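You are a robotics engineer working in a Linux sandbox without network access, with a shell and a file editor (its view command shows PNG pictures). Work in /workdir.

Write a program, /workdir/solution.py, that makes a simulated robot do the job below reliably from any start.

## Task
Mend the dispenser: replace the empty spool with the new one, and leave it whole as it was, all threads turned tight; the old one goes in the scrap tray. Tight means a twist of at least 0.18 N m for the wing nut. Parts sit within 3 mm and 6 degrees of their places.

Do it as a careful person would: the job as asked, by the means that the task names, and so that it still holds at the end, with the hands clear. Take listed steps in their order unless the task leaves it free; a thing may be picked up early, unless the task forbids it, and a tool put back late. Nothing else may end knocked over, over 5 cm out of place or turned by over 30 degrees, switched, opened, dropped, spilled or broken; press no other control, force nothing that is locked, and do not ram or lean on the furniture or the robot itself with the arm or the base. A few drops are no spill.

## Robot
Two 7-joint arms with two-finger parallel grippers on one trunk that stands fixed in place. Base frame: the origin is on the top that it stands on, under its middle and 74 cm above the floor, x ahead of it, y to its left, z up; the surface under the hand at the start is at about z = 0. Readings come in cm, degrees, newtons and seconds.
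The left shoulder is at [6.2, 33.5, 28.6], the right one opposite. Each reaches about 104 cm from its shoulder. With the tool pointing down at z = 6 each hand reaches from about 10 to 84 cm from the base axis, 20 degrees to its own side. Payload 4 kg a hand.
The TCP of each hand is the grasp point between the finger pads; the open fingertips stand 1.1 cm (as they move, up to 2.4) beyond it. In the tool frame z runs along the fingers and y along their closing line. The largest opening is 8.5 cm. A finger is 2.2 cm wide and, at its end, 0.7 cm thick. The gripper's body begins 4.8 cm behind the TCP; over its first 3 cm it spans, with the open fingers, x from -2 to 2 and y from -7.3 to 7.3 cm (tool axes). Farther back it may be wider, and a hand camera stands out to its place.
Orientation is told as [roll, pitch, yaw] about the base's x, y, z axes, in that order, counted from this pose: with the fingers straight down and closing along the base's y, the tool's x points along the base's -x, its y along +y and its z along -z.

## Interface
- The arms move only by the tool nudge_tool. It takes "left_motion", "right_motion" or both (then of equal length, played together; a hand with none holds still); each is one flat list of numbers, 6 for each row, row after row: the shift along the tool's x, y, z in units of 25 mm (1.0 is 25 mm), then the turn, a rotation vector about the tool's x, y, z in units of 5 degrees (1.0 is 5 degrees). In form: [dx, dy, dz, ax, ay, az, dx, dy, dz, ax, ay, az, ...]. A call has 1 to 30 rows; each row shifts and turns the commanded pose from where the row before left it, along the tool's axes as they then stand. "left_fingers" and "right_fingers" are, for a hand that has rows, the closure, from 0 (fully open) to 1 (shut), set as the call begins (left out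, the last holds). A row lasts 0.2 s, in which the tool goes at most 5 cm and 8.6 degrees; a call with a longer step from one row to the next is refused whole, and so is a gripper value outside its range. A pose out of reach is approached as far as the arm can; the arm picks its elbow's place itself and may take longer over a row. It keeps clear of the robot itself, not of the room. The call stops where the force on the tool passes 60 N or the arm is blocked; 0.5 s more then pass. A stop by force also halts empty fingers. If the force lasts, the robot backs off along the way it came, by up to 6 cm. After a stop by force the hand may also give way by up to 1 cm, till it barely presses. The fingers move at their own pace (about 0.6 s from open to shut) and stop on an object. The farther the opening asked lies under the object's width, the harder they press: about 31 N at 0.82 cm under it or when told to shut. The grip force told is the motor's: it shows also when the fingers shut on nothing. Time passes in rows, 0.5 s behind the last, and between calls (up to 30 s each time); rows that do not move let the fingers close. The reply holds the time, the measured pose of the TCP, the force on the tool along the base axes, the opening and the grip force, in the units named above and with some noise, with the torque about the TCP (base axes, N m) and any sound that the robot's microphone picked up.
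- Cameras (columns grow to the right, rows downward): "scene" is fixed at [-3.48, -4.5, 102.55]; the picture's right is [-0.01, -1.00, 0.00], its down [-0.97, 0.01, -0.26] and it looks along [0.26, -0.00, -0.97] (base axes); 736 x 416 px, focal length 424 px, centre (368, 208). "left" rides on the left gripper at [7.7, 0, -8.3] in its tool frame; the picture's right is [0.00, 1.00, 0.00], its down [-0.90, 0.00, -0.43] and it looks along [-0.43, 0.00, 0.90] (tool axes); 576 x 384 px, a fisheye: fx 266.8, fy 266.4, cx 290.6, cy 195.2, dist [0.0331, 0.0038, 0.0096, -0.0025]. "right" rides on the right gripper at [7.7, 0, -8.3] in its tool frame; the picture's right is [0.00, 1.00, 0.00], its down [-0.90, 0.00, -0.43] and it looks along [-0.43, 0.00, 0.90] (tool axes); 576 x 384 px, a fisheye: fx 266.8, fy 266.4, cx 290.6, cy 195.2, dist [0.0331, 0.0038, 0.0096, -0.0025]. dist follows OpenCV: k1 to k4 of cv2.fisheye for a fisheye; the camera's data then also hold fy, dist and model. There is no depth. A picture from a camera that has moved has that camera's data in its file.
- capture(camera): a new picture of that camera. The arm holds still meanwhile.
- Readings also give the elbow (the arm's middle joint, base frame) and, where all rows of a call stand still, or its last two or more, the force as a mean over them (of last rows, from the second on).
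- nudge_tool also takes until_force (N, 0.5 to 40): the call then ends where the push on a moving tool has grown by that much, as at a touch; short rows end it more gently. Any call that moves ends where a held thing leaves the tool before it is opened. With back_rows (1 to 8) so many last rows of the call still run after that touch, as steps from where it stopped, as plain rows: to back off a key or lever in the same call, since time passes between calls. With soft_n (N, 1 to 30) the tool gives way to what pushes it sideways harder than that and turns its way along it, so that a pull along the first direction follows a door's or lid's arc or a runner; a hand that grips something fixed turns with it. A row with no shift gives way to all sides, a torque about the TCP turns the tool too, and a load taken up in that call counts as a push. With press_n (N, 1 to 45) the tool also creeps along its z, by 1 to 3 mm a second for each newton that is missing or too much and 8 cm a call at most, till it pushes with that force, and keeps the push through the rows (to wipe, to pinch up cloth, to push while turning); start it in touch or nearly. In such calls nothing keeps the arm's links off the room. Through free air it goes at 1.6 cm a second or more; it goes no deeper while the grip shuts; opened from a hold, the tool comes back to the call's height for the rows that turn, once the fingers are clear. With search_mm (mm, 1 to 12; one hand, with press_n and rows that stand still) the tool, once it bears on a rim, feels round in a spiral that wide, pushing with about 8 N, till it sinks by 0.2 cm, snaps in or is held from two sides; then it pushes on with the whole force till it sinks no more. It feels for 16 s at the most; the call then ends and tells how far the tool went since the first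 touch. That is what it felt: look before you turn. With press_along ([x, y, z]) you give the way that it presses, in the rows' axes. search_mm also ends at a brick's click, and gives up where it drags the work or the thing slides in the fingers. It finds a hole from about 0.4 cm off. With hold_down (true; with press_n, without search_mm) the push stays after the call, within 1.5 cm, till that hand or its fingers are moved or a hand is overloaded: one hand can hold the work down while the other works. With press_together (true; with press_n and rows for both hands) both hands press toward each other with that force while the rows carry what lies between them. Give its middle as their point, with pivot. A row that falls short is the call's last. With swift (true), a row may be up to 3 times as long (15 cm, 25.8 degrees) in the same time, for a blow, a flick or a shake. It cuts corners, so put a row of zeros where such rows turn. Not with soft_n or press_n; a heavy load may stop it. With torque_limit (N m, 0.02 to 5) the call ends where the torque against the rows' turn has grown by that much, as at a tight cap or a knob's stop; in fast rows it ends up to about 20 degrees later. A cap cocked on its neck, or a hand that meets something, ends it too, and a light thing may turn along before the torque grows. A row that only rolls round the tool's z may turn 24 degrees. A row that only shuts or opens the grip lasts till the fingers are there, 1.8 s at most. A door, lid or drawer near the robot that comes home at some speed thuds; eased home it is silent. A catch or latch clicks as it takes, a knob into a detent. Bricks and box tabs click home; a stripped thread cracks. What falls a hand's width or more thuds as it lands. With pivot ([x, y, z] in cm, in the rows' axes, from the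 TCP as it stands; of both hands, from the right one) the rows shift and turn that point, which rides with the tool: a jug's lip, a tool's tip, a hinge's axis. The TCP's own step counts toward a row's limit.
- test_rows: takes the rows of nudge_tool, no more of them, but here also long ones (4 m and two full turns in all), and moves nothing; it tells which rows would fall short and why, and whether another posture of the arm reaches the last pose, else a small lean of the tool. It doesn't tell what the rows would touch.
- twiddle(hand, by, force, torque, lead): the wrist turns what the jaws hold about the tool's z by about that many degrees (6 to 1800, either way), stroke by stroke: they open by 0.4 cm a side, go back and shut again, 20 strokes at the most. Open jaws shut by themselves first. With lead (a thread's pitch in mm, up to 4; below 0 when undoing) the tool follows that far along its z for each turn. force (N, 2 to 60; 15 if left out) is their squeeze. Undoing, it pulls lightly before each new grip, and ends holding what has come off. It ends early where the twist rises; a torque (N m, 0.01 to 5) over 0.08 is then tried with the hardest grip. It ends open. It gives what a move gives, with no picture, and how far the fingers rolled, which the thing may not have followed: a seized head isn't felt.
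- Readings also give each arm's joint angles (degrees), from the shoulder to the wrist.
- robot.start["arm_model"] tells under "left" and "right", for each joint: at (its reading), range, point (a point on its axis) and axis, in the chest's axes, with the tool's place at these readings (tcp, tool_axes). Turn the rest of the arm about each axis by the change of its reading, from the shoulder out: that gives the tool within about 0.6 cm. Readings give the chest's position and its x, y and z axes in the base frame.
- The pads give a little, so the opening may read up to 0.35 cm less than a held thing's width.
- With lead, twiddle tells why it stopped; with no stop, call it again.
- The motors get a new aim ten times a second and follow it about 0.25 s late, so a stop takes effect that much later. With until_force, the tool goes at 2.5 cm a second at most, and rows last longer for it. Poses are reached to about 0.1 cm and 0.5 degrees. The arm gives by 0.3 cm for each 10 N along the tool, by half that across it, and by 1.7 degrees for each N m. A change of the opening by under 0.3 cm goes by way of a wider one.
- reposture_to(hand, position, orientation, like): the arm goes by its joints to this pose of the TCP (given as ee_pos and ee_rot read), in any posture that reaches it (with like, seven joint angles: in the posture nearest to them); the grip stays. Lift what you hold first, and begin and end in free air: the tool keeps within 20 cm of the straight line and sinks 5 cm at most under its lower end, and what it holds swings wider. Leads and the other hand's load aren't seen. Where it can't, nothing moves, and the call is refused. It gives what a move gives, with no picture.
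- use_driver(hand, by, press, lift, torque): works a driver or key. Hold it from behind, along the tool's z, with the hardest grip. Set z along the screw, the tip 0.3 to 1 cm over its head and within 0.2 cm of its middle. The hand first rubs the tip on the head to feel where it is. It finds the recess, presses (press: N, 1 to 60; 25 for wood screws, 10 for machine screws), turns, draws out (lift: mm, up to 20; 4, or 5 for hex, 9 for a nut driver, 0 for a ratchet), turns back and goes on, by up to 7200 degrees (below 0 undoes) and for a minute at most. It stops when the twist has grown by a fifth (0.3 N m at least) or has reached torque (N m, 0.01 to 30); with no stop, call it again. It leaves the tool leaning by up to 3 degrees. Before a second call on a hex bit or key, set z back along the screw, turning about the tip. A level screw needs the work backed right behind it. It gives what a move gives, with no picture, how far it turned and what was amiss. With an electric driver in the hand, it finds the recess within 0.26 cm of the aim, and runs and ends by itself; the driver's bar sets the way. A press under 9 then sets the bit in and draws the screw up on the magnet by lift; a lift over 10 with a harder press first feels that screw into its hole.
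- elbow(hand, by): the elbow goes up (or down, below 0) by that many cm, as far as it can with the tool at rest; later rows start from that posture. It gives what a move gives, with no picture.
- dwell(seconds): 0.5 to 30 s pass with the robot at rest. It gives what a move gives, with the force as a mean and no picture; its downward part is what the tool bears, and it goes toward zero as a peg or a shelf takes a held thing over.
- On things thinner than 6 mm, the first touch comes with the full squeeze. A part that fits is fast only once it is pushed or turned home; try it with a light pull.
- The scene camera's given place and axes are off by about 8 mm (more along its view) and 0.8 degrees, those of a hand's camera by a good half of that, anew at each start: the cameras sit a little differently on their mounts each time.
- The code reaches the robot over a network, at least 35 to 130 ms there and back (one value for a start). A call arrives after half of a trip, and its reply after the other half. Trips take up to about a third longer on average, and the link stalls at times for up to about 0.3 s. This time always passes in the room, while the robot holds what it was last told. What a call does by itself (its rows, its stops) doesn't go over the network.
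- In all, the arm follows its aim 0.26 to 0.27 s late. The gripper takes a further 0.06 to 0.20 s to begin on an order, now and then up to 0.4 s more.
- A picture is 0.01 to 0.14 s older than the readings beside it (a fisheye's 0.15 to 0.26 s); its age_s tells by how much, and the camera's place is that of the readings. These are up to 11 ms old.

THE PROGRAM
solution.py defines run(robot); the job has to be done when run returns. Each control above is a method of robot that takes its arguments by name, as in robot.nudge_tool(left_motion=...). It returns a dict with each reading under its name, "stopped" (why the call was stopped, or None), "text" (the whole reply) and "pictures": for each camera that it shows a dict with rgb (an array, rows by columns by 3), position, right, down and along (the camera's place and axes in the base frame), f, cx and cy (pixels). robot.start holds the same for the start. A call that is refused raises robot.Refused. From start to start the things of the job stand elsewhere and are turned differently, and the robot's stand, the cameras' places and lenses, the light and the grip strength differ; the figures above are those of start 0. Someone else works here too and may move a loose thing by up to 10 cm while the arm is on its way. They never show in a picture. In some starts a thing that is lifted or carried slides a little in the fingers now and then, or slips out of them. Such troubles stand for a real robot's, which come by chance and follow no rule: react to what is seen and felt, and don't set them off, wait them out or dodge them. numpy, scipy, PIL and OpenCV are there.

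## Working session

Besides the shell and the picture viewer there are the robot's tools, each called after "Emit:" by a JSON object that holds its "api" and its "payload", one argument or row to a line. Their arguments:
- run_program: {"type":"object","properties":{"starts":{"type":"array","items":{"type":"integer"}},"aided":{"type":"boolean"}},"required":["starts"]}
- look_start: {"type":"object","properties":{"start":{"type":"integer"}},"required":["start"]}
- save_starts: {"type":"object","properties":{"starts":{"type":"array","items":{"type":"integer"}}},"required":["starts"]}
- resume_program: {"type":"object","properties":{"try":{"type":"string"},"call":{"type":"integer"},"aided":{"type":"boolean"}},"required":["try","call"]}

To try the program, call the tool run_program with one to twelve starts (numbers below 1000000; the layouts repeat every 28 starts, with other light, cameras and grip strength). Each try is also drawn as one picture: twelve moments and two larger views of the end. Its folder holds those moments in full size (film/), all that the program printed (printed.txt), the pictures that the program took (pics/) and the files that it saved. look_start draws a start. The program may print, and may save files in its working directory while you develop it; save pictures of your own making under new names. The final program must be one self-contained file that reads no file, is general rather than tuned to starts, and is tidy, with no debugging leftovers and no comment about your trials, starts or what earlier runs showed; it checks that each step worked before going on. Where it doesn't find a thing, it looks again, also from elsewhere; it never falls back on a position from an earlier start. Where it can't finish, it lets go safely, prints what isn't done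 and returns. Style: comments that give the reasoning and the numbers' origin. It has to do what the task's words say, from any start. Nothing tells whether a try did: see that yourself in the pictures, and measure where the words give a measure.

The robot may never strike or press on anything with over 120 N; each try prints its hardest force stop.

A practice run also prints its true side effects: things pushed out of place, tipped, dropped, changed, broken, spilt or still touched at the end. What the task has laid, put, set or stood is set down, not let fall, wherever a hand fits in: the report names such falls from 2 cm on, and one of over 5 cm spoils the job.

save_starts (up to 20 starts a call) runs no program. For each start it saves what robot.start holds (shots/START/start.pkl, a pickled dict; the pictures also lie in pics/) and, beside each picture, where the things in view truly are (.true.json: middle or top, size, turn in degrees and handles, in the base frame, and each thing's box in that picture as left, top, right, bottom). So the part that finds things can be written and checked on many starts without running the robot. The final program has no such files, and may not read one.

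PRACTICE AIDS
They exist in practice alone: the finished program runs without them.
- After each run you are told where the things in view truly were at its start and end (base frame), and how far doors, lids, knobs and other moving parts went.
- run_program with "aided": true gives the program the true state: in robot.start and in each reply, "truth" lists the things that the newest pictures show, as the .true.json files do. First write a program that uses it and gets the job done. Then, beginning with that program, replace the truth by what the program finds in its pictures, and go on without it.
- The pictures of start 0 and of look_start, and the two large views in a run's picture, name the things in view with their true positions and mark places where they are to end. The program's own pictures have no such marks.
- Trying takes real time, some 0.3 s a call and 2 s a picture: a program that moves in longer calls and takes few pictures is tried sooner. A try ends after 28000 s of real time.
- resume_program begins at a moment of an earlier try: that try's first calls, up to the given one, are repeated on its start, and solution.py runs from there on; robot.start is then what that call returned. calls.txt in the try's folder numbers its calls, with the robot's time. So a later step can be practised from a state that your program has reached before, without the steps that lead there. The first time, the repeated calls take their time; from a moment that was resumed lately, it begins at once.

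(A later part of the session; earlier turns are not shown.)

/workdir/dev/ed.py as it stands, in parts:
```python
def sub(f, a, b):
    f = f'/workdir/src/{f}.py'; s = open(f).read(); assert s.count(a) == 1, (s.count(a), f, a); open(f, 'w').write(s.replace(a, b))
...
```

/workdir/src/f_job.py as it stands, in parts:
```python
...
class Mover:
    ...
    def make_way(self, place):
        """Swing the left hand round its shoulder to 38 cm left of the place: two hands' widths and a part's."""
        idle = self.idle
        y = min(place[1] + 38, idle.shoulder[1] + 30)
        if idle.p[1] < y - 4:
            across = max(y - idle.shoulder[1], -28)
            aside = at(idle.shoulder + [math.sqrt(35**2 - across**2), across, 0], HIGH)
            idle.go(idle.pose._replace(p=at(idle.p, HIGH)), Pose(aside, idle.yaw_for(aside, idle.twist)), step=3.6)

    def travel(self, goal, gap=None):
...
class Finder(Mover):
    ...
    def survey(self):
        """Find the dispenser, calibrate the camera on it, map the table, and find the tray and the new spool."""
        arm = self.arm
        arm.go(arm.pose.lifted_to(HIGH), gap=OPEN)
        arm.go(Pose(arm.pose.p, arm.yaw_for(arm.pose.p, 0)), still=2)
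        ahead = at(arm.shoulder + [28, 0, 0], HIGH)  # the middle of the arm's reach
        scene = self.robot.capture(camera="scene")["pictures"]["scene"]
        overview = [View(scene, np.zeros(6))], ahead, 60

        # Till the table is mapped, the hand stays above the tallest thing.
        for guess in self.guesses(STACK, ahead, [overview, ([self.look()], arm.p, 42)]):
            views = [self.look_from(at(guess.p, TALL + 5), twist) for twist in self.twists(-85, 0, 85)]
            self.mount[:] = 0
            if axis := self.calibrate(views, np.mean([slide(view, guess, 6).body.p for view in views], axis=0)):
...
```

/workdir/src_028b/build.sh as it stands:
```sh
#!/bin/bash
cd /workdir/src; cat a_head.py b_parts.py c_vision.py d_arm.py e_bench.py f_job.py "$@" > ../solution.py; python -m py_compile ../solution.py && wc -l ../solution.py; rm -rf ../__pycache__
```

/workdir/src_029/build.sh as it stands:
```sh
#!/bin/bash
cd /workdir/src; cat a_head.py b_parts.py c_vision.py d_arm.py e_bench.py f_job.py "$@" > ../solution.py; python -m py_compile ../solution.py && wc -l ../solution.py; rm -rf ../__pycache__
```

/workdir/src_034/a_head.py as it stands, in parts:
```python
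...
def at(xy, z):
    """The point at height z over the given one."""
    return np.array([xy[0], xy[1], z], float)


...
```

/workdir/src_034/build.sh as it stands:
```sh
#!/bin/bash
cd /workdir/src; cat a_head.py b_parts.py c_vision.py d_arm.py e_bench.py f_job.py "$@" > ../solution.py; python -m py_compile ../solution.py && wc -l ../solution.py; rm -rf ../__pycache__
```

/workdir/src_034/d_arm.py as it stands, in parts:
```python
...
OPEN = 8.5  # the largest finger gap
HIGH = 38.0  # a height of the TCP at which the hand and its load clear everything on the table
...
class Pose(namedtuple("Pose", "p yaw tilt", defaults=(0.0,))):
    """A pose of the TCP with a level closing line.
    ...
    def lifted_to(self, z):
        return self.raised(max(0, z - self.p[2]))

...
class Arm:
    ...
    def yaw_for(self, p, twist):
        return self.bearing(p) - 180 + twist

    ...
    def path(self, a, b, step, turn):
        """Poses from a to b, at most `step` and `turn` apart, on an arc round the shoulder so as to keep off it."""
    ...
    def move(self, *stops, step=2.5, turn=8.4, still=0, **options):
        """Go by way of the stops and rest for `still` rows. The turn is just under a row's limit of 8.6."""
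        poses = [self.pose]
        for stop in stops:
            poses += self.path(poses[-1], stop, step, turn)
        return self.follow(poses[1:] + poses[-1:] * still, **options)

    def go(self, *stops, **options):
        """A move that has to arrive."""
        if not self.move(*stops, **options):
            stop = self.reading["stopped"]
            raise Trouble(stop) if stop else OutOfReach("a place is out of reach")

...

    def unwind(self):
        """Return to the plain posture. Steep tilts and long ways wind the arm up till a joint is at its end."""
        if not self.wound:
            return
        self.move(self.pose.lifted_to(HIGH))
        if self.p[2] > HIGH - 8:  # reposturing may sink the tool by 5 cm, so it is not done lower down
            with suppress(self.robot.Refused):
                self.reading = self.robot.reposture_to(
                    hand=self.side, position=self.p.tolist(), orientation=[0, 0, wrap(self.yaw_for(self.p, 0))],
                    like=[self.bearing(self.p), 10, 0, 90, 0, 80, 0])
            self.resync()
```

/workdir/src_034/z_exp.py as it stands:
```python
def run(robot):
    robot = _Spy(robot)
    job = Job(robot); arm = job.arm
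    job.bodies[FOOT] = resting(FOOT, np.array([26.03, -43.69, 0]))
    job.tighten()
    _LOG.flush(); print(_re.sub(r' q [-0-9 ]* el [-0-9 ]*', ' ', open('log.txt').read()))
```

```bash
cd /workdir && python - <<'EOF'
import sys; sys.path.insert(0,'dev')
from ed import sub
sub('d_arm','''    def unwind(self):
''','''    def withdraw(self):
        """Rise to HIGH, coming in to 50 cm from the shoulder on the way: farther out, the wrist's bend runs out."""
        out = self.pose.p - self.shoulder
        inside = self.shoulder + out * min(1, 50 / math.hypot(*out[:2]))
        self.move(self.pose._replace(p=at(inside, HIGH)))

    def unwind(self):
''')
sub('f_job','''            idle.go(idle.pose._replace(p=at(idle.p, HIGH)), Pose(aside, idle.yaw_for(aside, idle.twist)), step=3.6)
''','''            idle.withdraw()
            idle.go(Pose(aside, idle.yaw_for(aside, idle.twist)), step=3.6)
''')
sub('f_job','''        arm.go(arm.pose.lifted_to(HIGH), gap=OPEN)
        arm.go(Pose(arm.pose.p, arm.yaw_for(arm.pose.p, 0)), still=2)
''','''        arm.withdraw()
        arm.go(Pose(arm.pose.p, arm.yaw_for(arm.pose.p, 0)), still=2, gap=OPEN)
''')
EOF
src/build.sh z_debug.py
```

```text
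1575 ../solution.py
```

Emit:
{"api": "run_program", "payload": {
  "starts": [296,295,292,299,503,502,508,300,301,302,303,304],
  "aided": true
}}

```text
start 296: the program ran to its end; ended at 725 s after 308 calls; force stops 0; side effects: none; picture: runs/038_start296/film.png
truly, at the start (base frame, cm): dispenser foot middle [23.7, -48.8, 4.9], turned -158.0 degrees; spool middle [37.8, -66.4, 2.9], turned -75.0 degrees; brake disc middle [23.7, -48.8, 8.5], turned -158.0 degrees; wing nut middle [23.7, -48.8, 10.2], turned -158.0 degrees; empty spool middle [23.7, -48.8, 5.0], turned -158.0 degrees; scrap tray top [33.5, -28.0, 0.4], turned -90.0 degrees; leaflet middle [55.0, -54.3, 13.3], turned -82.0 degrees; two-hole stopper middle [39.5, -3.5, 0.7], turned -55.0 degrees; case lid middle [46.5, 13.0, 2.5], turned -88.0 degrees; strap buckle middle [33.0, -10.5, 0.7], turned -30.0 degrees; stock carton middle [65.5, 15.0, 5.0], turned -93.0 degrees; ball stopper middle [26.5, -4.0, 1.1], turned -90.0 degrees; scrap tray middle [33.5, -28.0, 1.3], turned -90.0 degrees; sample case middle [30.5, 13.0, 1.1], turned -90.0 degrees
truly, at the end (base frame, cm): dispenser foot middle [23.7, -48.8, 4.9], turned -158.0 degrees; spool middle [23.7, -48.8, 5.0], turned -70.0 degrees; brake disc middle [23.7, -48.9, 8.5], turned -149.0 degrees; wing nut middle [23.7, -48.8, 10.2], turned -109.0 degrees; empty spool middle [33.7, -27.7, 3.3], turned -105.0 degrees; scrap tray top [33.5, -28.0, 0.4], turned -90.0 degrees; sample case middle [30.5, 13.0, 1.1], turned -90.0 degrees; scrap tray middle [33.5, -28.0, 1.3], turned -90.0 degrees; leaflet middle [55.0, -54.3, 13.3], turned -82.0 degrees; case lid middle [46.5, 13.0, 2.5], turned -88.0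 degrees; ball stopper middle [26.5, -4.0, 1.1], turned -90.0 degrees; two-hole stopper middle [39.5, -3.5, 0.7], turned -55.0 degrees; wheel stopper middle [26.5, 29.5, 0.7], turned 60.0 degrees; strap buckle middle [33.0, -10.5, 0.7], turned -30.0 degrees
Trying again with the brake disc: stopped in row 11 (right hand): the held thing left the tool; the commanded pose is now the measured one.
Trying again with the wing nut: stopped in row 9 (right hand): the held thing left the tool; the commanded pose is now the measured one.
The wing nut holds at least 0.33 N m.
The dispenser is mended.

start 295: the program ran to its end; ended at 566 s after 260 calls; force stops 0; side effects: none; picture: runs/038_start295/film.png
truly, at the start (base frame, cm): dispenser foot middle [22.7, -47.5, 4.9], turned -132.0 degrees; spool middle [13.4, -63.2, 2.9], turned -151.0 degrees; brake disc middle [22.7, -47.5, 8.5], turned -132.0 degrees; wing nut middle [22.7, -47.5, 10.2], turned -132.0 degrees; empty spool middle [22.7, -47.5, 5.0], turned -132.0 degrees; scrap tray top [23.5, -28.0, 0.4], turned -90.0 degrees; leaflet middle [49.3, -45.8, 13.3], turned -96.0 degrees; stock carton middle [55.5, 15.0, 5.0], turned -93.0 degrees; two-hole stopper middle [29.5, -3.5, 0.7], turned -55.0 degrees; case lid middle [36.5, 13.0, 2.5], turned -88.0 degrees; strap buckle middle [23.0, -10.5, 0.7], turned -30.0 degrees
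truly, at the end (base frame, cm): dispenser foot middle [22.5, -47.6, 4.9], turned -133.0 degrees; spool middle [22.6, -47.6, 5.0], turned -117.0 degrees; brake disc middle [22.6, -47.6, 8.5], turned -134.0 degrees; wing nut middle [22.5, -47.6, 10.2], turned -109.0 degrees; empty spool middle [23.7, -27.7, 3.3], turned -74.0 degrees; scrap tray top [23.5, -28.0, 0.4], turned -90.0 degrees; leaflet middle [49.3, -45.8, 13.3], turned -96.0 degrees; scrap tray middle [23.5, -28.0, 1.3], turned -90.0 degrees; case lid middle [36.5, 13.0, 2.5], turned -88.0 degrees; sample case middle [20.5, 13.0, 1.1], turned -90.0 degrees; two-hole stopper middle [29.5, -3.5, 0.7], turned -55.0 degrees; stock carton middle [55.5, 15.0, 5.0], turned -93.0 degrees; ball stopper middle [16.5, -4.0, 1.1], turned -90.0 degrees; strap buckle middle [23.0, -10.5, 0.7], turned -30.0 degrees
The wing nut holds at least 0.33 N m.
The dispenser is mended.

start 292: the program ran to its end; ended at 854 s after 350 calls; force stops 0; side effects: none; picture: runs/038_start292/film.png
truly, at the start (base frame, cm): dispenser foot middle [34.4, -14.0, 4.9], turned -86.0 degrees; spool middle [20.9, -19.5, 2.9], turned -90.0 degrees; brake disc middle [34.4, -14.0, 8.5], turned -86.0 degrees; wing nut middle [34.4, -14.0, 10.2], turned -86.0 degrees; empty spool middle [34.4, -14.0, 5.0], turned -86.0 degrees; scrap tray top [33.5, 12.0, 0.4], turned -90.0 degrees; leaflet middle [56.3, -14.6, 13.3], turned -85.0 degrees; scrap tray middle [33.5, 12.0, 1.3], turned -90.0 degrees
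truly, at the end (base frame, cm): dispenser foot middle [34.3, -14.0, 4.9], turned -86.0 degrees; spool middle [34.4, -14.0, 5.0], turned 22.0 degrees; brake disc middle [34.3, -14.0, 8.5], turned -76.0 degrees; wing nut middle [34.3, -14.0, 10.2], turned 145.0 degrees; empty spool middle [33.6, 12.3, 3.3], turned -61.0 degrees; scrap tray top [33.5, 12.0, 0.4], turned -90.0 degrees; leaflet middle [56.3, -14.6, 13.3], turned -85.0 degrees; case lid middle [46.5, 53.0, 2.5], turned -88.0 degrees; sample case middle [30.5, 53.0, 1.1], turned -90.0 degrees; scrap tray middle [33.5, 12.0, 1.3], turned -90.0 degrees; two-hole stopper middle [39.5, 36.5, 0.7], turned -55.0 degrees; ball stopper middle [26.5, 36.0, 1.1], turned -90.0 degrees; strap buckle middle [33.0, 29.5, 0.7], turned -30.0 degrees; wheel stopper middle [26.5, 69.5, 0.7], turned 60.0 degrees; stock carton middle [65.5, 55.0, 5.0], turned -93.0 degrees
Trying again with the new spool: stopped in row 11 (right hand): the held thing left the tool; the commanded pose is now the measured one.
Trying again with the wing nut: the wing nut slipped out.
Trying again with the wing nut: stopped in row 15 (right hand): the held thing left the tool; the commanded pose is now the measured one.
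The wing nut holds at least 0.32 N m.
The dispenser is mended.

start 299: the program ran to its end; ended at 674 s after 306 calls; force stops 0; side effects: none; picture: runs/038_start299/film.png
truly, at the start (base frame, cm): dispenser foot middle [23.7, -5.2, 4.9], turned -67.0 degrees; spool middle [34.8, -20.0, 2.9], turned 156.0 degrees; brake disc middle [23.7, -5.2, 8.5], turned -67.0 degrees; wing nut middle [23.7, -5.2, 10.2], turned -67.0 degrees; empty spool middle [23.7, -5.2, 5.0], turned -67.0 degrees; scrap tray top [33.5, 12.0, 0.4], turned -90.0 degrees; leaflet middle [52.9, -21.7, 13.3], turned -96.0 degrees; scrap tray middle [33.5, 12.0, 1.3], turned -90.0 degrees; strap buckle middle [33.0, 29.5, 0.7], turned -30.0 degrees; two-hole stopper middle [39.5, 36.5, 0.7], turned -55.0 degrees
truly, at the end (base frame, cm): dispenser foot middle [23.8, -5.2, 4.9], turned -67.0 degrees; spool middle [23.8, -5.2, 5.0], turned -163.0 degrees; brake disc middle [23.8, -5.3, 8.5], turned -65.0 degrees; wing nut middle [23.8, -5.2, 10.2], turned -6.0 degrees; empty spool middle [33.8, 12.0, 3.3], turned -65.0 degrees; scrap tray top [33.5, 12.0, 0.4], turned -90.0 degrees; scrap tray middle [33.5, 12.0, 1.3], turned -90.0 degrees; case lid middle [46.5, 53.0, 2.5], turned -88.0 degrees; sample case middle [30.5, 53.0, 1.1], turned -90.0 degrees; leaflet middle [52.9, -21.7, 13.3], turned -96.0 degrees; two-hole stopper middle [39.5, 36.5, 0.7], turned -55.0 degrees; ball stopper middle [26.5, 36.0, 1.1], turned -90.0 degrees; strap buckle middle [33.0, 29.5, 0.7], turned -30.0 degrees; stock carton middle [65.5, 55.0, 5.0], turned -93.0 degrees
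Trying again with the new spool: stopped in row 4 (right hand): the force on the tool changed by as much as was asked; the commanded pose now lies on the row's line, as far along as the tool got.
Trying again with the wing nut: the wing nut slipped out.
The wing nut holds at least 0.31 N m.
The dispenser is mended.

start 503: the program ran to its end; ended at 563 s after 258 calls; force stops 0; side effects: none; picture: runs/038_start503/film.png
truly, at the start (base frame, cm): dispenser foot middle [31.6, -48.3, 4.9], turned -109.0 degrees; spool middle [34.2, -66.3, 2.9], turned -139.0 degrees; brake disc middle [31.6, -48.3, 8.5], turned -109.0 degrees; wing nut middle [31.6, -48.3, 10.2], turned -109.0 degrees; empty spool middle [31.6, -48.3, 5.0], turned -109.0 degrees; scrap tray top [28.5, -23.0, 0.4], turned -90.0 degrees; leaflet middle [55.8, -49.3, 13.3], turned -92.0 degrees; two-hole stopper middle [34.5, 1.5, 0.7], turned -55.0 degrees; stock carton middle [60.5, 20.0, 5.0], turned -93.0 degrees; case lid middle [41.5, 18.0, 2.5], turned -88.0 degrees; strap buckle middle [28.0, -5.5, 0.7], turned -30.0 degrees; scrap tray middle [28.5, -23.0, 1.3], turned -90.0 degrees; ball stopper middle [21.5, 1.0, 1.1], turned -90.0 degrees
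truly, at the end (base frame, cm): dispenser foot middle [31.6, -48.4, 4.9], turned -108.0 degrees; spool middle [31.6, -48.4, 5.0], turned -120.0 degrees; brake disc middle [31.5, -48.4, 8.5], turned -105.0 degrees; wing nut middle [31.6, -48.4, 10.2], turned -99.0 degrees; empty spool middle [28.7, -22.8, 3.3], turned -53.0 degrees; scrap tray top [28.5, -23.0, 0.4], turned -90.0 degrees; leaflet middle [55.8, -49.3, 13.3], turned -92.0 degrees; case lid middle [41.5, 18.0, 2.5], turned -88.0 degrees; sample case middle [25.5, 18.0, 1.1], turned -90.0 degrees; scrap tray middle [28.5, -23.0, 1.3], turned -90.0 degrees; two-hole stopper middle [34.5, 1.5, 0.7], turned -55.0 degrees; stock carton middle [60.5, 20.0, 5.0], turned -93.0 degrees; ball stopper middle [21.5, 1.0, 1.1], turned -90.0 degrees; strap buckle middle [28.0, -5.5, 0.7], turned -30.0 degrees; wheel stopper middle [21.5, 34.5, 0.7], turned 60.0 degrees
The wing nut holds at least 0.33 N m.
The dispenser is mended.

start 502: the program ran to its end; ended at 582 s after 261 calls; force stops 0; side effects: none; picture: runs/038_start502/film.png
truly, at the start (base frame, cm): dispenser foot middle [28.9, -56.7, 4.9], turned -55.0 degrees; spool middle [11.5, -74.0, 2.9], turned 124.0 degrees; brake disc middle [28.9, -56.7, 8.5], turned -55.0 degrees; wing nut middle [28.9, -56.7, 10.2], turned -55.0 degrees; empty spool middle [28.9, -56.7, 5.0], turned -55.0 degrees; scrap tray top [28.5, -38.0, 0.4], turned -90.0 degrees; leaflet middle [50.8, -50.4, 13.3], turned -88.0 degrees; stock carton middle [60.5, 5.0, 5.0], turned -93.0 degrees; case lid middle [41.5, 3.0, 2.5], turned -88.0 degrees; two-hole stopper middle [34.5, -13.5, 0.7], turned -55.0 degrees; scrap tray middle [28.5,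 -38.0, 1.3], turned -90.0 degrees; sample case middle [25.5, 3.0, 1.1], turned -90.0 degrees; strap buckle middle [28.0, -20.5, 0.7], turned -30.0 degrees; stock carton middle [59.5, 32.0, 6.0], turned -88.0 degrees
truly, at the end (base frame, cm): dispenser foot middle [28.8, -56.6, 4.9], turned -55.0 degrees; spool middle [28.8, -56.7, 5.0], turned -170.0 degrees; brake disc middle [28.8, -56.7, 8.5], turned -48.0 degrees; wing nut middle [28.8, -56.6, 10.2], turned 61.0 degrees; empty spool middle [28.1, -37.7, 3.3], turned -50.0 degrees; scrap tray top [28.5, -38.0, 0.4], turned -90.0 degrees; leaflet middle [50.8, -50.4, 13.3], turned -88.0 degrees; scrap tray middle [28.5, -38.0, 1.3], turned -90.0 degrees; sample case middle [25.5, 3.0, 1.1], turned -90.0 degrees; case lid middle [41.5, 3.0, 2.5], turned -88.0 degrees; wheel stopper middle [21.5, 19.5, 0.7], turned 60.0 degrees; ball stopper middle [21.5, -14.0, 1.1], turned -90.0 degrees; two-hole stopper middle [34.5, -13.5, 0.7], turned -55.0 degrees
The wing nut holds at least 0.43 N m.
The dispenser is mended.

start 508: the program ran to its end; ended at 625 s after 291 calls; force stops 0; side effects: none; picture: runs/038_start508/film.png
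truly, at the start (base frame, cm): dispenser foot middle [24.8, 2.8, 4.9], turned -123.0 degrees; spool middle [29.7, -13.2, 2.9], turned 98.0 degrees; brake disc middle [24.8, 2.8, 8.5], turned -123.0 degrees; wing nut middle [24.8, 2.8, 10.2], turned -123.0 degrees; empty spool middle [24.8, 2.8, 5.0], turned -123.0 degrees; scrap tray top [33.5, 22.0, 0.4], turned -90.0 degrees; leaflet middle [60.9, 0.1, 13.3], turned -86.0 degrees; scrap tray middle [33.5, 22.0, 1.3], turned -90.0 degrees; strap buckle middle [33.0, 39.5, 0.7], turned -30.0 degrees
truly, at the end (base frame, cm): dispenser foot middle [24.8, 2.8, 4.9], turned -123.0 degrees; spool middle [24.7, 2.7, 5.0], turned 161.0 degrees; brake disc middle [24.8, 2.7, 8.5], turned -118.0 degrees; wing nut middle [24.8, 2.8, 10.2], turned -10.0 degrees; empty spool middle [33.7, 22.2, 3.3], turned -161.0 degrees; scrap tray top [33.5, 22.0, 0.4], turned -90.0 degrees; scrap tray middle [33.5, 22.0, 1.3], turned -90.0 degrees; sample case middle [30.5, 63.0, 1.1], turned -90.0 degrees; ball stopper middle [26.5, 46.0, 1.1], turned -90.0 degrees; case lid middle [46.5, 63.0, 2.5], turned -88.0 degrees; two-hole stopper middle [39.5, 46.5, 0.7], turned -55.0 degrees; leaflet middle [60.9, 0.1, 13.3], turned -86.0 degrees; wheel stopper middle [26.5, 79.5, 0.7], turned 60.0 degrees; strap buckle middle [33.0, 39.5, 0.7], turned -30.0 degrees
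Trying again with the brake disc: stopped in row 7 (right hand): the held thing left the tool; the commanded pose is now the measured one.
The wing nut holds at least 0.43 N m.
The dispenser is mended.

start 300: the program ran to its end; ended at 629 s after 285 calls; force stops 0; side effects: none; picture: runs/038_start300/film.png
truly, at the start (base frame, cm): dispenser foot middle [30.2, -47.8, 4.9], turned -111.0 degrees; spool middle [19.1, -63.6, 2.9], turned 157.0 degrees; brake disc middle [30.2, -47.8, 8.5], turned -111.0 degrees; wing nut middle [30.2, -47.8, 10.2], turned -111.0 degrees; empty spool middle [30.2, -47.8, 5.0], turned -111.0 degrees; scrap tray top [28.5, -28.0, 0.4], turned -90.0 degrees; leaflet middle [53.9, -51.8, 13.3], turned -99.0 degrees; case lid middle [41.5, 13.0, 2.5], turned -88.0 degrees; two-hole stopper middle [34.5, -3.5, 0.7], turned -55.0 degrees; stock carton middle [60.5, 15.0, 5.0], turned -93.0 degrees; strap buckle middle [28.0, -10.5, 0.7], turned -30.0 degrees; scrap tray middle [28.5, -28.0, 1.3], turned -90.0 degrees; ball stopper middle [21.5, -4.0, 1.1], turned -90.0 degrees
truly, at the end (base frame, cm): dispenser foot middle [29.8, -47.6, 4.9], turned -101.0 degrees; spool middle [29.8, -47.6, 5.0], turned -168.0 degrees; brake disc middle [29.8, -47.7, 8.5], turned -103.0 degrees; wing nut middle [29.8, -47.6, 10.2], turned -100.0 degrees; empty spool middle [28.8, -28.2, 3.3], turned -59.0 degrees; scrap tray top [28.5, -28.0, 0.4], turned -90.0 degrees; leaflet middle [53.9, -51.8, 13.3], turned -99.0 degrees; scrap tray middle [28.5, -28.0, 1.3], turned -90.0 degrees; case lid middle [41.5, 13.0, 2.5], turned -88.0 degrees; sample case middle [25.5, 13.0, 1.1], turned -90.0 degrees; two-hole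 stopper middle [34.5, -3.5, 0.7], turned -55.0 degrees; ball stopper middle [21.5, -4.0, 1.1], turned -90.0 degrees; strap buckle middle [28.0, -10.5, 0.7], turned -30.0 degrees; wheel stopper middle [21.5, 29.5, 0.7], turned 60.0 degrees; stock carton middle [60.5, 15.0, 5.0], turned -93.0 degrees
Trying again with the wing nut: stopped in row 10 (right hand): the held thing left the tool; the commanded pose is now the measured one.
The wing nut holds at least 0.31 N m.
The dispenser is mended.

start 301: the program ran to its end; ended at 621 s after 267 calls; force stops 0; side effects: none; picture: runs/038_start301/film.png
truly, at the start (base frame, cm): dispenser foot middle [26.0, -43.7, 4.9], turned -91.0 degrees; spool middle [24.9, -63.0, 2.9], turned 27.0 degrees; brake disc middle [26.0, -43.7, 8.5], turned -91.0 degrees; wing nut middle [26.0, -43.7, 10.2], turned -91.0 degrees; empty spool middle [26.0, -43.7, 5.0], turned -91.0 degrees; scrap tray top [28.5, -23.0, 0.4], turned -90.0 degrees; leaflet middle [56.3, -31.5, 13.3], turned -93.0 degrees; two-hole stopper middle [34.5, 1.5, 0.7], turned -55.0 degrees; strap buckle middle [28.0, -5.5, 0.7], turned -30.0 degrees; case lid middle [41.5, 18.0, 2.5], turned -88.0 degrees; scrap tray middle [28.5, -23.0, 1.3], turned -90.0 degrees
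truly, at the end (base frame, cm): dispenser foot middle [25.9, -43.7, 4.9], turned -91.0 degrees; spool middle [25.9, -43.7, 5.0], turned 56.0 degrees; brake disc middle [25.9, -43.7, 8.5], turned -98.0 degrees; wing nut middle [25.9, -43.7, 10.2], turned -94.0 degrees; empty spool middle [28.7, -23.2, 3.3], turned -40.0 degrees; scrap tray top [28.5, -23.0, 0.4], turned -90.0 degrees; case lid middle [41.5, 18.0, 2.5], turned -88.0 degrees; scrap tray middle [28.5, -23.0, 1.3], turned -90.0 degrees; sample case middle [25.5, 18.0, 1.1], turned -90.0 degrees; leaflet middle [56.3, -31.5, 13.3], turned -93.0 degrees; two-hole stopper middle [34.5, 1.5, 0.7], turned -55.0 degrees; stock carton middle [60.5, 20.0, 5.0], turned -93.0 degrees; ball stopper middle [21.5, 1.0, 1.1], turned -90.0 degrees; strap buckle middle [28.0, -5.5, 0.7], turned -30.0 degrees; wheel stopper middle [21.5, 34.5, 0.7], turned 60.0 degrees
Trying again with the wing nut: stopped in row 9 (right hand): the held thing left the tool; the commanded pose is now the measured one.
The wing nut holds at least 0.36 N m.
The dispenser is mended.

start 302: the program ran to its end; ended at 555 s after 256 calls; force stops 0; side effects: none; picture: runs/038_start302/film.png
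truly, at the start (base frame, cm): dispenser foot middle [37.6, -16.3, 4.9], turned -112.0 degrees; spool middle [21.6, -16.7, 2.9], turned -102.0 degrees; brake disc middle [37.6, -16.3, 8.5], turned -112.0 degrees; wing nut middle [37.6, -16.3, 10.2], turned -112.0 degrees; empty spool middle [37.6, -16.3, 5.0], turned -112.0 degrees; scrap tray top [33.5, 12.0, 0.4], turned -90.0 degrees; leaflet middle [59.7, -13.5, 13.3], turned -93.0 degrees; scrap tray middle [33.5, 12.0, 1.3], turned -90.0 degrees
truly, at the end (base frame, cm): dispenser foot middle [37.6, -16.3, 4.9], turned -112.0 degrees; spool middle [37.6, -16.3, 5.0], turned -120.0 degrees; brake disc middle [37.7, -16.3, 8.5], turned -115.0 degrees; wing nut middle [37.6, -16.3, 10.2], turned -39.0 degrees; empty spool middle [33.7, 12.2, 3.3], turned -72.0 degrees; scrap tray top [33.5, 12.0, 0.4], turned -90.0 degrees; leaflet middle [59.7, -13.5, 13.3], turned -93.0 degrees; case lid middle [46.5, 53.0, 2.5], turned -88.0 degrees; sample case middle [30.5, 53.0, 1.1], turned -90.0 degrees; two-hole stopper middle [39.5, 36.5, 0.7], turned -55.0 degrees; ball stopper middle [26.5, 36.0, 1.1], turned -90.0 degrees; scrap tray middle [33.5, 12.0, 1.3], turned -90.0 degrees; strap buckle middle [33.0, 29.5, 0.7], turned -30.0 degrees; wheel stopper middle [26.5, 69.5, 0.7], turned 60.0 degrees; stock carton middle [65.5, 55.0, 5.0], turned -93.0 degrees
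The wing nut holds at least 0.31 N m.
The dispenser is mended.

start 303: the program ran to its end; ended at 571 s after 265 calls; force stops 0; side effects: none; picture: runs/038_start303/film.png
truly, at the start (base frame, cm): dispenser foot middle [26.2, -3.1, 4.9], turned -141.0 degrees; spool middle [32.4, -18.4, 2.9], turned -73.0 degrees; brake disc middle [26.2, -3.1, 8.5], turned -141.0 degrees; wing nut middle [26.2, -3.1, 10.2], turned -141.0 degrees; empty spool middle [26.2, -3.1, 5.0], turned -141.0 degrees; scrap tray top [33.5, 22.0, 0.4], turned -90.0 degrees; leaflet middle [61.4, 3.5, 13.3], turned -92.0 degrees; scrap tray middle [33.5, 22.0, 1.3], turned -90.0 degrees; strap buckle middle [33.0, 39.5, 0.7], turned -30.0 degrees
truly, at the end (base frame, cm): dispenser foot middle [26.2, -3.1, 4.9], turned -142.0 degrees; spool middle [26.2, -3.1, 5.0], turned -16.0 degrees; brake disc middle [26.2, -3.1, 8.5], turned -142.0 degrees; wing nut middle [26.2, -3.1, 10.2], turned -12.0 degrees; empty spool middle [33.7, 22.2, 3.3], turned -153.0 degrees; scrap tray top [33.5, 22.0, 0.4], turned -90.0 degrees; sample case middle [30.5, 63.0, 1.1], turned -90.0 degrees; scrap tray middle [33.5, 22.0, 1.3], turned -90.0 degrees; ball stopper middle [26.5, 46.0, 1.1], turned -90.0 degrees; case lid middle [46.5, 63.0, 2.5], turned -88.0 degrees; leaflet middle [61.4, 3.5, 13.3], turned -92.0 degrees; two-hole stopper middle [39.5, 46.5, 0.7], turned -55.0 degrees; wheel stopper middle [26.5, 79.5, 0.7], turned 60.0 degrees; strap buckle middle [33.0, 39.5, 0.7], turned -30.0 degrees
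The wing nut holds at least 0.35 N m.
The dispenser is mended.

start 304: the program ran to its end; ended at 584 s after 266 calls; force stops 0; side effects: none; picture: runs/038_start304/film.png
truly, at the start (base frame, cm): dispenser foot middle [17.2, -55.8, 4.9], turned -84.0 degrees; spool middle [31.9, -75.1, 2.9], turned 28.0 degrees; brake disc middle [17.2, -55.8, 8.5], turned -84.0 degrees; wing nut middle [17.2, -55.8, 10.2], turned -84.0 degrees; empty spool middle [17.2, -55.8, 5.0], turned -84.0 degrees; scrap tray top [23.5, -33.0, 0.4], turned -90.0 degrees; stock carton middle [55.5, 10.0, 5.0], turned -93.0 degrees; case lid middle [36.5, 8.0, 2.5], turned -88.0 degrees; two-hole stopper middle [29.5, -8.5, 0.7], turned -55.0 degrees; strap buckle middle [23.0, -15.5, 0.7], turned -30.0 degrees
truly, at the end (base frame, cm): dispenser foot middle [17.2, -55.7, 4.9], turned -84.0 degrees; spool middle [17.2, -55.8, 5.0], turned 43.0 degrees; brake disc middle [17.2, -55.7, 8.5], turned -84.0 degrees; wing nut middle [17.2, -55.7, 10.2], turned 48.0 degrees; empty spool middle [23.7, -32.6, 3.3], turned -38.0 degrees; scrap tray top [23.5, -33.0, 0.4], turned -90.0 degrees; case lid middle [36.5, 8.0, 2.5], turned -88.0 degrees; scrap tray middle [23.5, -33.0, 1.3], turned -90.0 degrees; sample case middle [20.5, 8.0, 1.1], turned -90.0 degrees; leaflet middle [48.1, -44.9, 13.3], turned -100.0 degrees; two-hole stopper middle [29.5, -8.5, 0.7], turned -55.0 degrees; ball stopper middle [16.5, -9.0, 1.1], turned -90.0 degrees; strap buckle middle [23.0, -15.5, 0.7], turned -30.0 degrees; wheel stopper middle [16.5, 24.5, 0.7], turned 60.0 degrees; stock carton middle [55.5, 10.0, 5.0], turned -93.0 degrees
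The wing nut holds at least 0.33 N m.
The dispenser is mended.
```

```bash
cd /workdir; f=runs/038_start299/log.txt; n=$(grep -n 'the force on the tool changed' $f | grep '!' | head -1 | cut -d: -f1); sed -n "$((n-12)),$((n+12))p" $f | cut -c1-250 | sed 's/ q [-0-9 ]* el [-0-9 ]*/ /' | grep -v '^ *pic\|^ *fit'; echo =====; f=runs/038_start300/log.txt; grep -n 'F(\|^ *> \(pick\|screw_on\|tighten\|recover\|thread\|park\|unscrew\)' $f | sed 's/ q [-0-9 ]* el [-0-9 ]*/ /; s/ [SDNET]([^)]*)//g' | cut -c1-170 | tail -32
```

```text
> shift new spool method
 > pick new spool
  < choose generator = (P[34.8 -20.0 6.0 y-156 t0], True) [1.2s]
  315 r n17 {'right': 0.15} p 34.67 -20.06 9.00 r -0.2 -0.2 -155.8 F 0.3 0.0 -0.1 Tz 0.01 gap 7.23 
  < recheck v20 <new spool 34.82 -20.02 2.90 h4 l0 err 0.02 -0.02 tz 2.9 ty 156.0 tt 0> = <new spool 34.81 -20.02 2.90 h4 l0 err 0.01 -0.02 tz 2.9 ty 156.0 tt 0>
  316 r n1  p 34.66 -20.06 8.99 r -0.2 -0.2 -155.8 F 0.5 -0.2 0.6 Tz 0.0 gap 7.23 
  317 r n2  p 34.80 -20.01 8.84 r -0.2 -0.2 -155.8 F -0.2 -0.6 1.0 Tz 0.03 gap 7.23 
  320 r n12 {'until': 6} p 34.86 -20.05 6.03 r -0.2 -0.2 -155.8 F 0.6 0.8 0.3 Tz 0.01 gap 7.23 
  322 r n3 {'right': 1.0} p 34.87 -20.03 6.07 r -0.1 -0.1 -155.8 F -0.3 0.8 -0.4 Tz 0.01 gap 5.5 S(34.8 -20.1 2.9 y156 t0)
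  324 r n4 {'until': 8} p 34.79 -20.08 8.21 r 0.0 0.0 -155.9 F 0.8 0.3 0.3 Tz 0.01 gap 0.0 S(34.3 -18.9 2.9 y161 t0) dH[0.08 -1.28 2.14] stopped in row 4 : the force on the tool changed by as much as was asked
 ! pick Trouble("stopped in row 4 (right hand): the force on the tool changed by as much as was asked; the commanded pose now lies on the row's line, as far a
 > recover new spool
  327 r n10 {'until': 8} p 34.84 -20.00 13.35 r 0.0 0.1 -155.8 F -0.3 -0.2 -0.2 Tz 0.02 gap 0.0 
 > pick new spool
  > find new spool [34.8 -20.1 8.2]
   331 r n15 {'right': 0.0} p 34.80 -19.99 17.96 r 0.3 -0.2 119.2 F -0.2 0.1 0.5 Tz -0.01 gap 8.52 
   336 r n25 {'right': 0.0} p 34.88 -19.97 18.05 r -0.3 0.1 -70.8 F -0.5 0.0 0.5 Tz -0.05 gap 8.52 
   < candidates (v21, v22) new spool [34.8 -20.1 18.0] 24.00 = (<new spool 34.28 -18.90 2.90 h0 l0 err -0.02 -0.00 tz 2.9 ty 161.0 tt 0>, <new spool 34.26 -18.84 2.90 h0 l0 err -0.04 0.06 tz 2.9 ty 161.0 tt 0>, <new spool 34.28 -19.24 2.81 h84 l90 er
   > inspect <new spool 34.28 -18.90 2.90 h0 l0 err -0.02 -0.00 tz 2.9 ty 161.0 tt 0>
    340 r n6 {'right': 0.0} p 34.33 -18.83 14.46 r -0.2 0.1 -78.2 F -0.1 0.1 -0.7 Tz -0.04 gap 8.52 
=====
59: > pick wing nut
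72:  > unscrew
73:   79 r n22 {'torqu': 0.4} p 30.40 -47.89 11.86 r 0.1 -0.1 -112.3 F 3.8 -3.5 -5.4 Tz -0.02 gap 1.72 F(30.5 -47.7 4.9 y-108 t0)
81:   95 r n22 {'torqu': 0.25} p 30.41 -47.51 12.00 r 0.0 0.7 -111.9 F 3.2 8.0 3.6 Tz -0.03 gap 1.74 F(30.3 -47.7 4.9 y-107 t0)
90:   121 r n22 {'torqu': 0.25} p 29.97 -47.28 12.04 r -0.4 0.6 -112.1 F 0.5 10.7 5.9 Tz -0.03 gap 1.72 F(29.9 -47.4 4.9 y-102 t0)
100:   148 r n22 {'torqu': 0.25} p 29.96 -47.33 12.18 r -0.7 0.3 -112.3 F -3.5 11.6 5.5 Tz -0.02 gap 1.72 F(29.9 -47.5 4.9 y-102 t0)
106:   162 r n22 {'torqu': 0.25} p 29.92 -47.36 12.21 r -0.9 0.4 -112.4 F -7.0 9.2 3.6 Tz -0.07 gap 1.7 F(29.8 -47.5 4.9 y-101 t0)
111:   175 r n22 {'torqu': 0.25} p 29.85 -47.50 12.25 r -0.5 0.2 -112.3 F -2.2 6.9 -0.3 Tz 0.0 gap 1.74 F(29.8 -47.6 4.9 y-101 t0)
127:    208 r n1  p 29.90 -47.57 12.54 r -0.6 0.6 -112.4 F -3.9 7.6 -3.0 Tz 0.01 gap 1.73 F(29.8 -47.6 5.0 y-101 t0)
129:   211 r n3 {'right': 0.34} p 29.90 -47.56 12.53 r -0.6 0.6 -112.3 F -0.5 -0.6 -0.1 Tz -0.03 gap 5.66 F(29.8 -47.6 4.9 y-101 t0)
142: > park
156: > pick brake disc
170: > park
184: > pick empty spool
216: > pick new spool
227: > thread
247: > pick brake disc
259: > thread
279: > pick wing nut
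290: > screw_on
295: > recover wing nut
297: > pick wing nut
330: > screw_on
394:  > tighten
```

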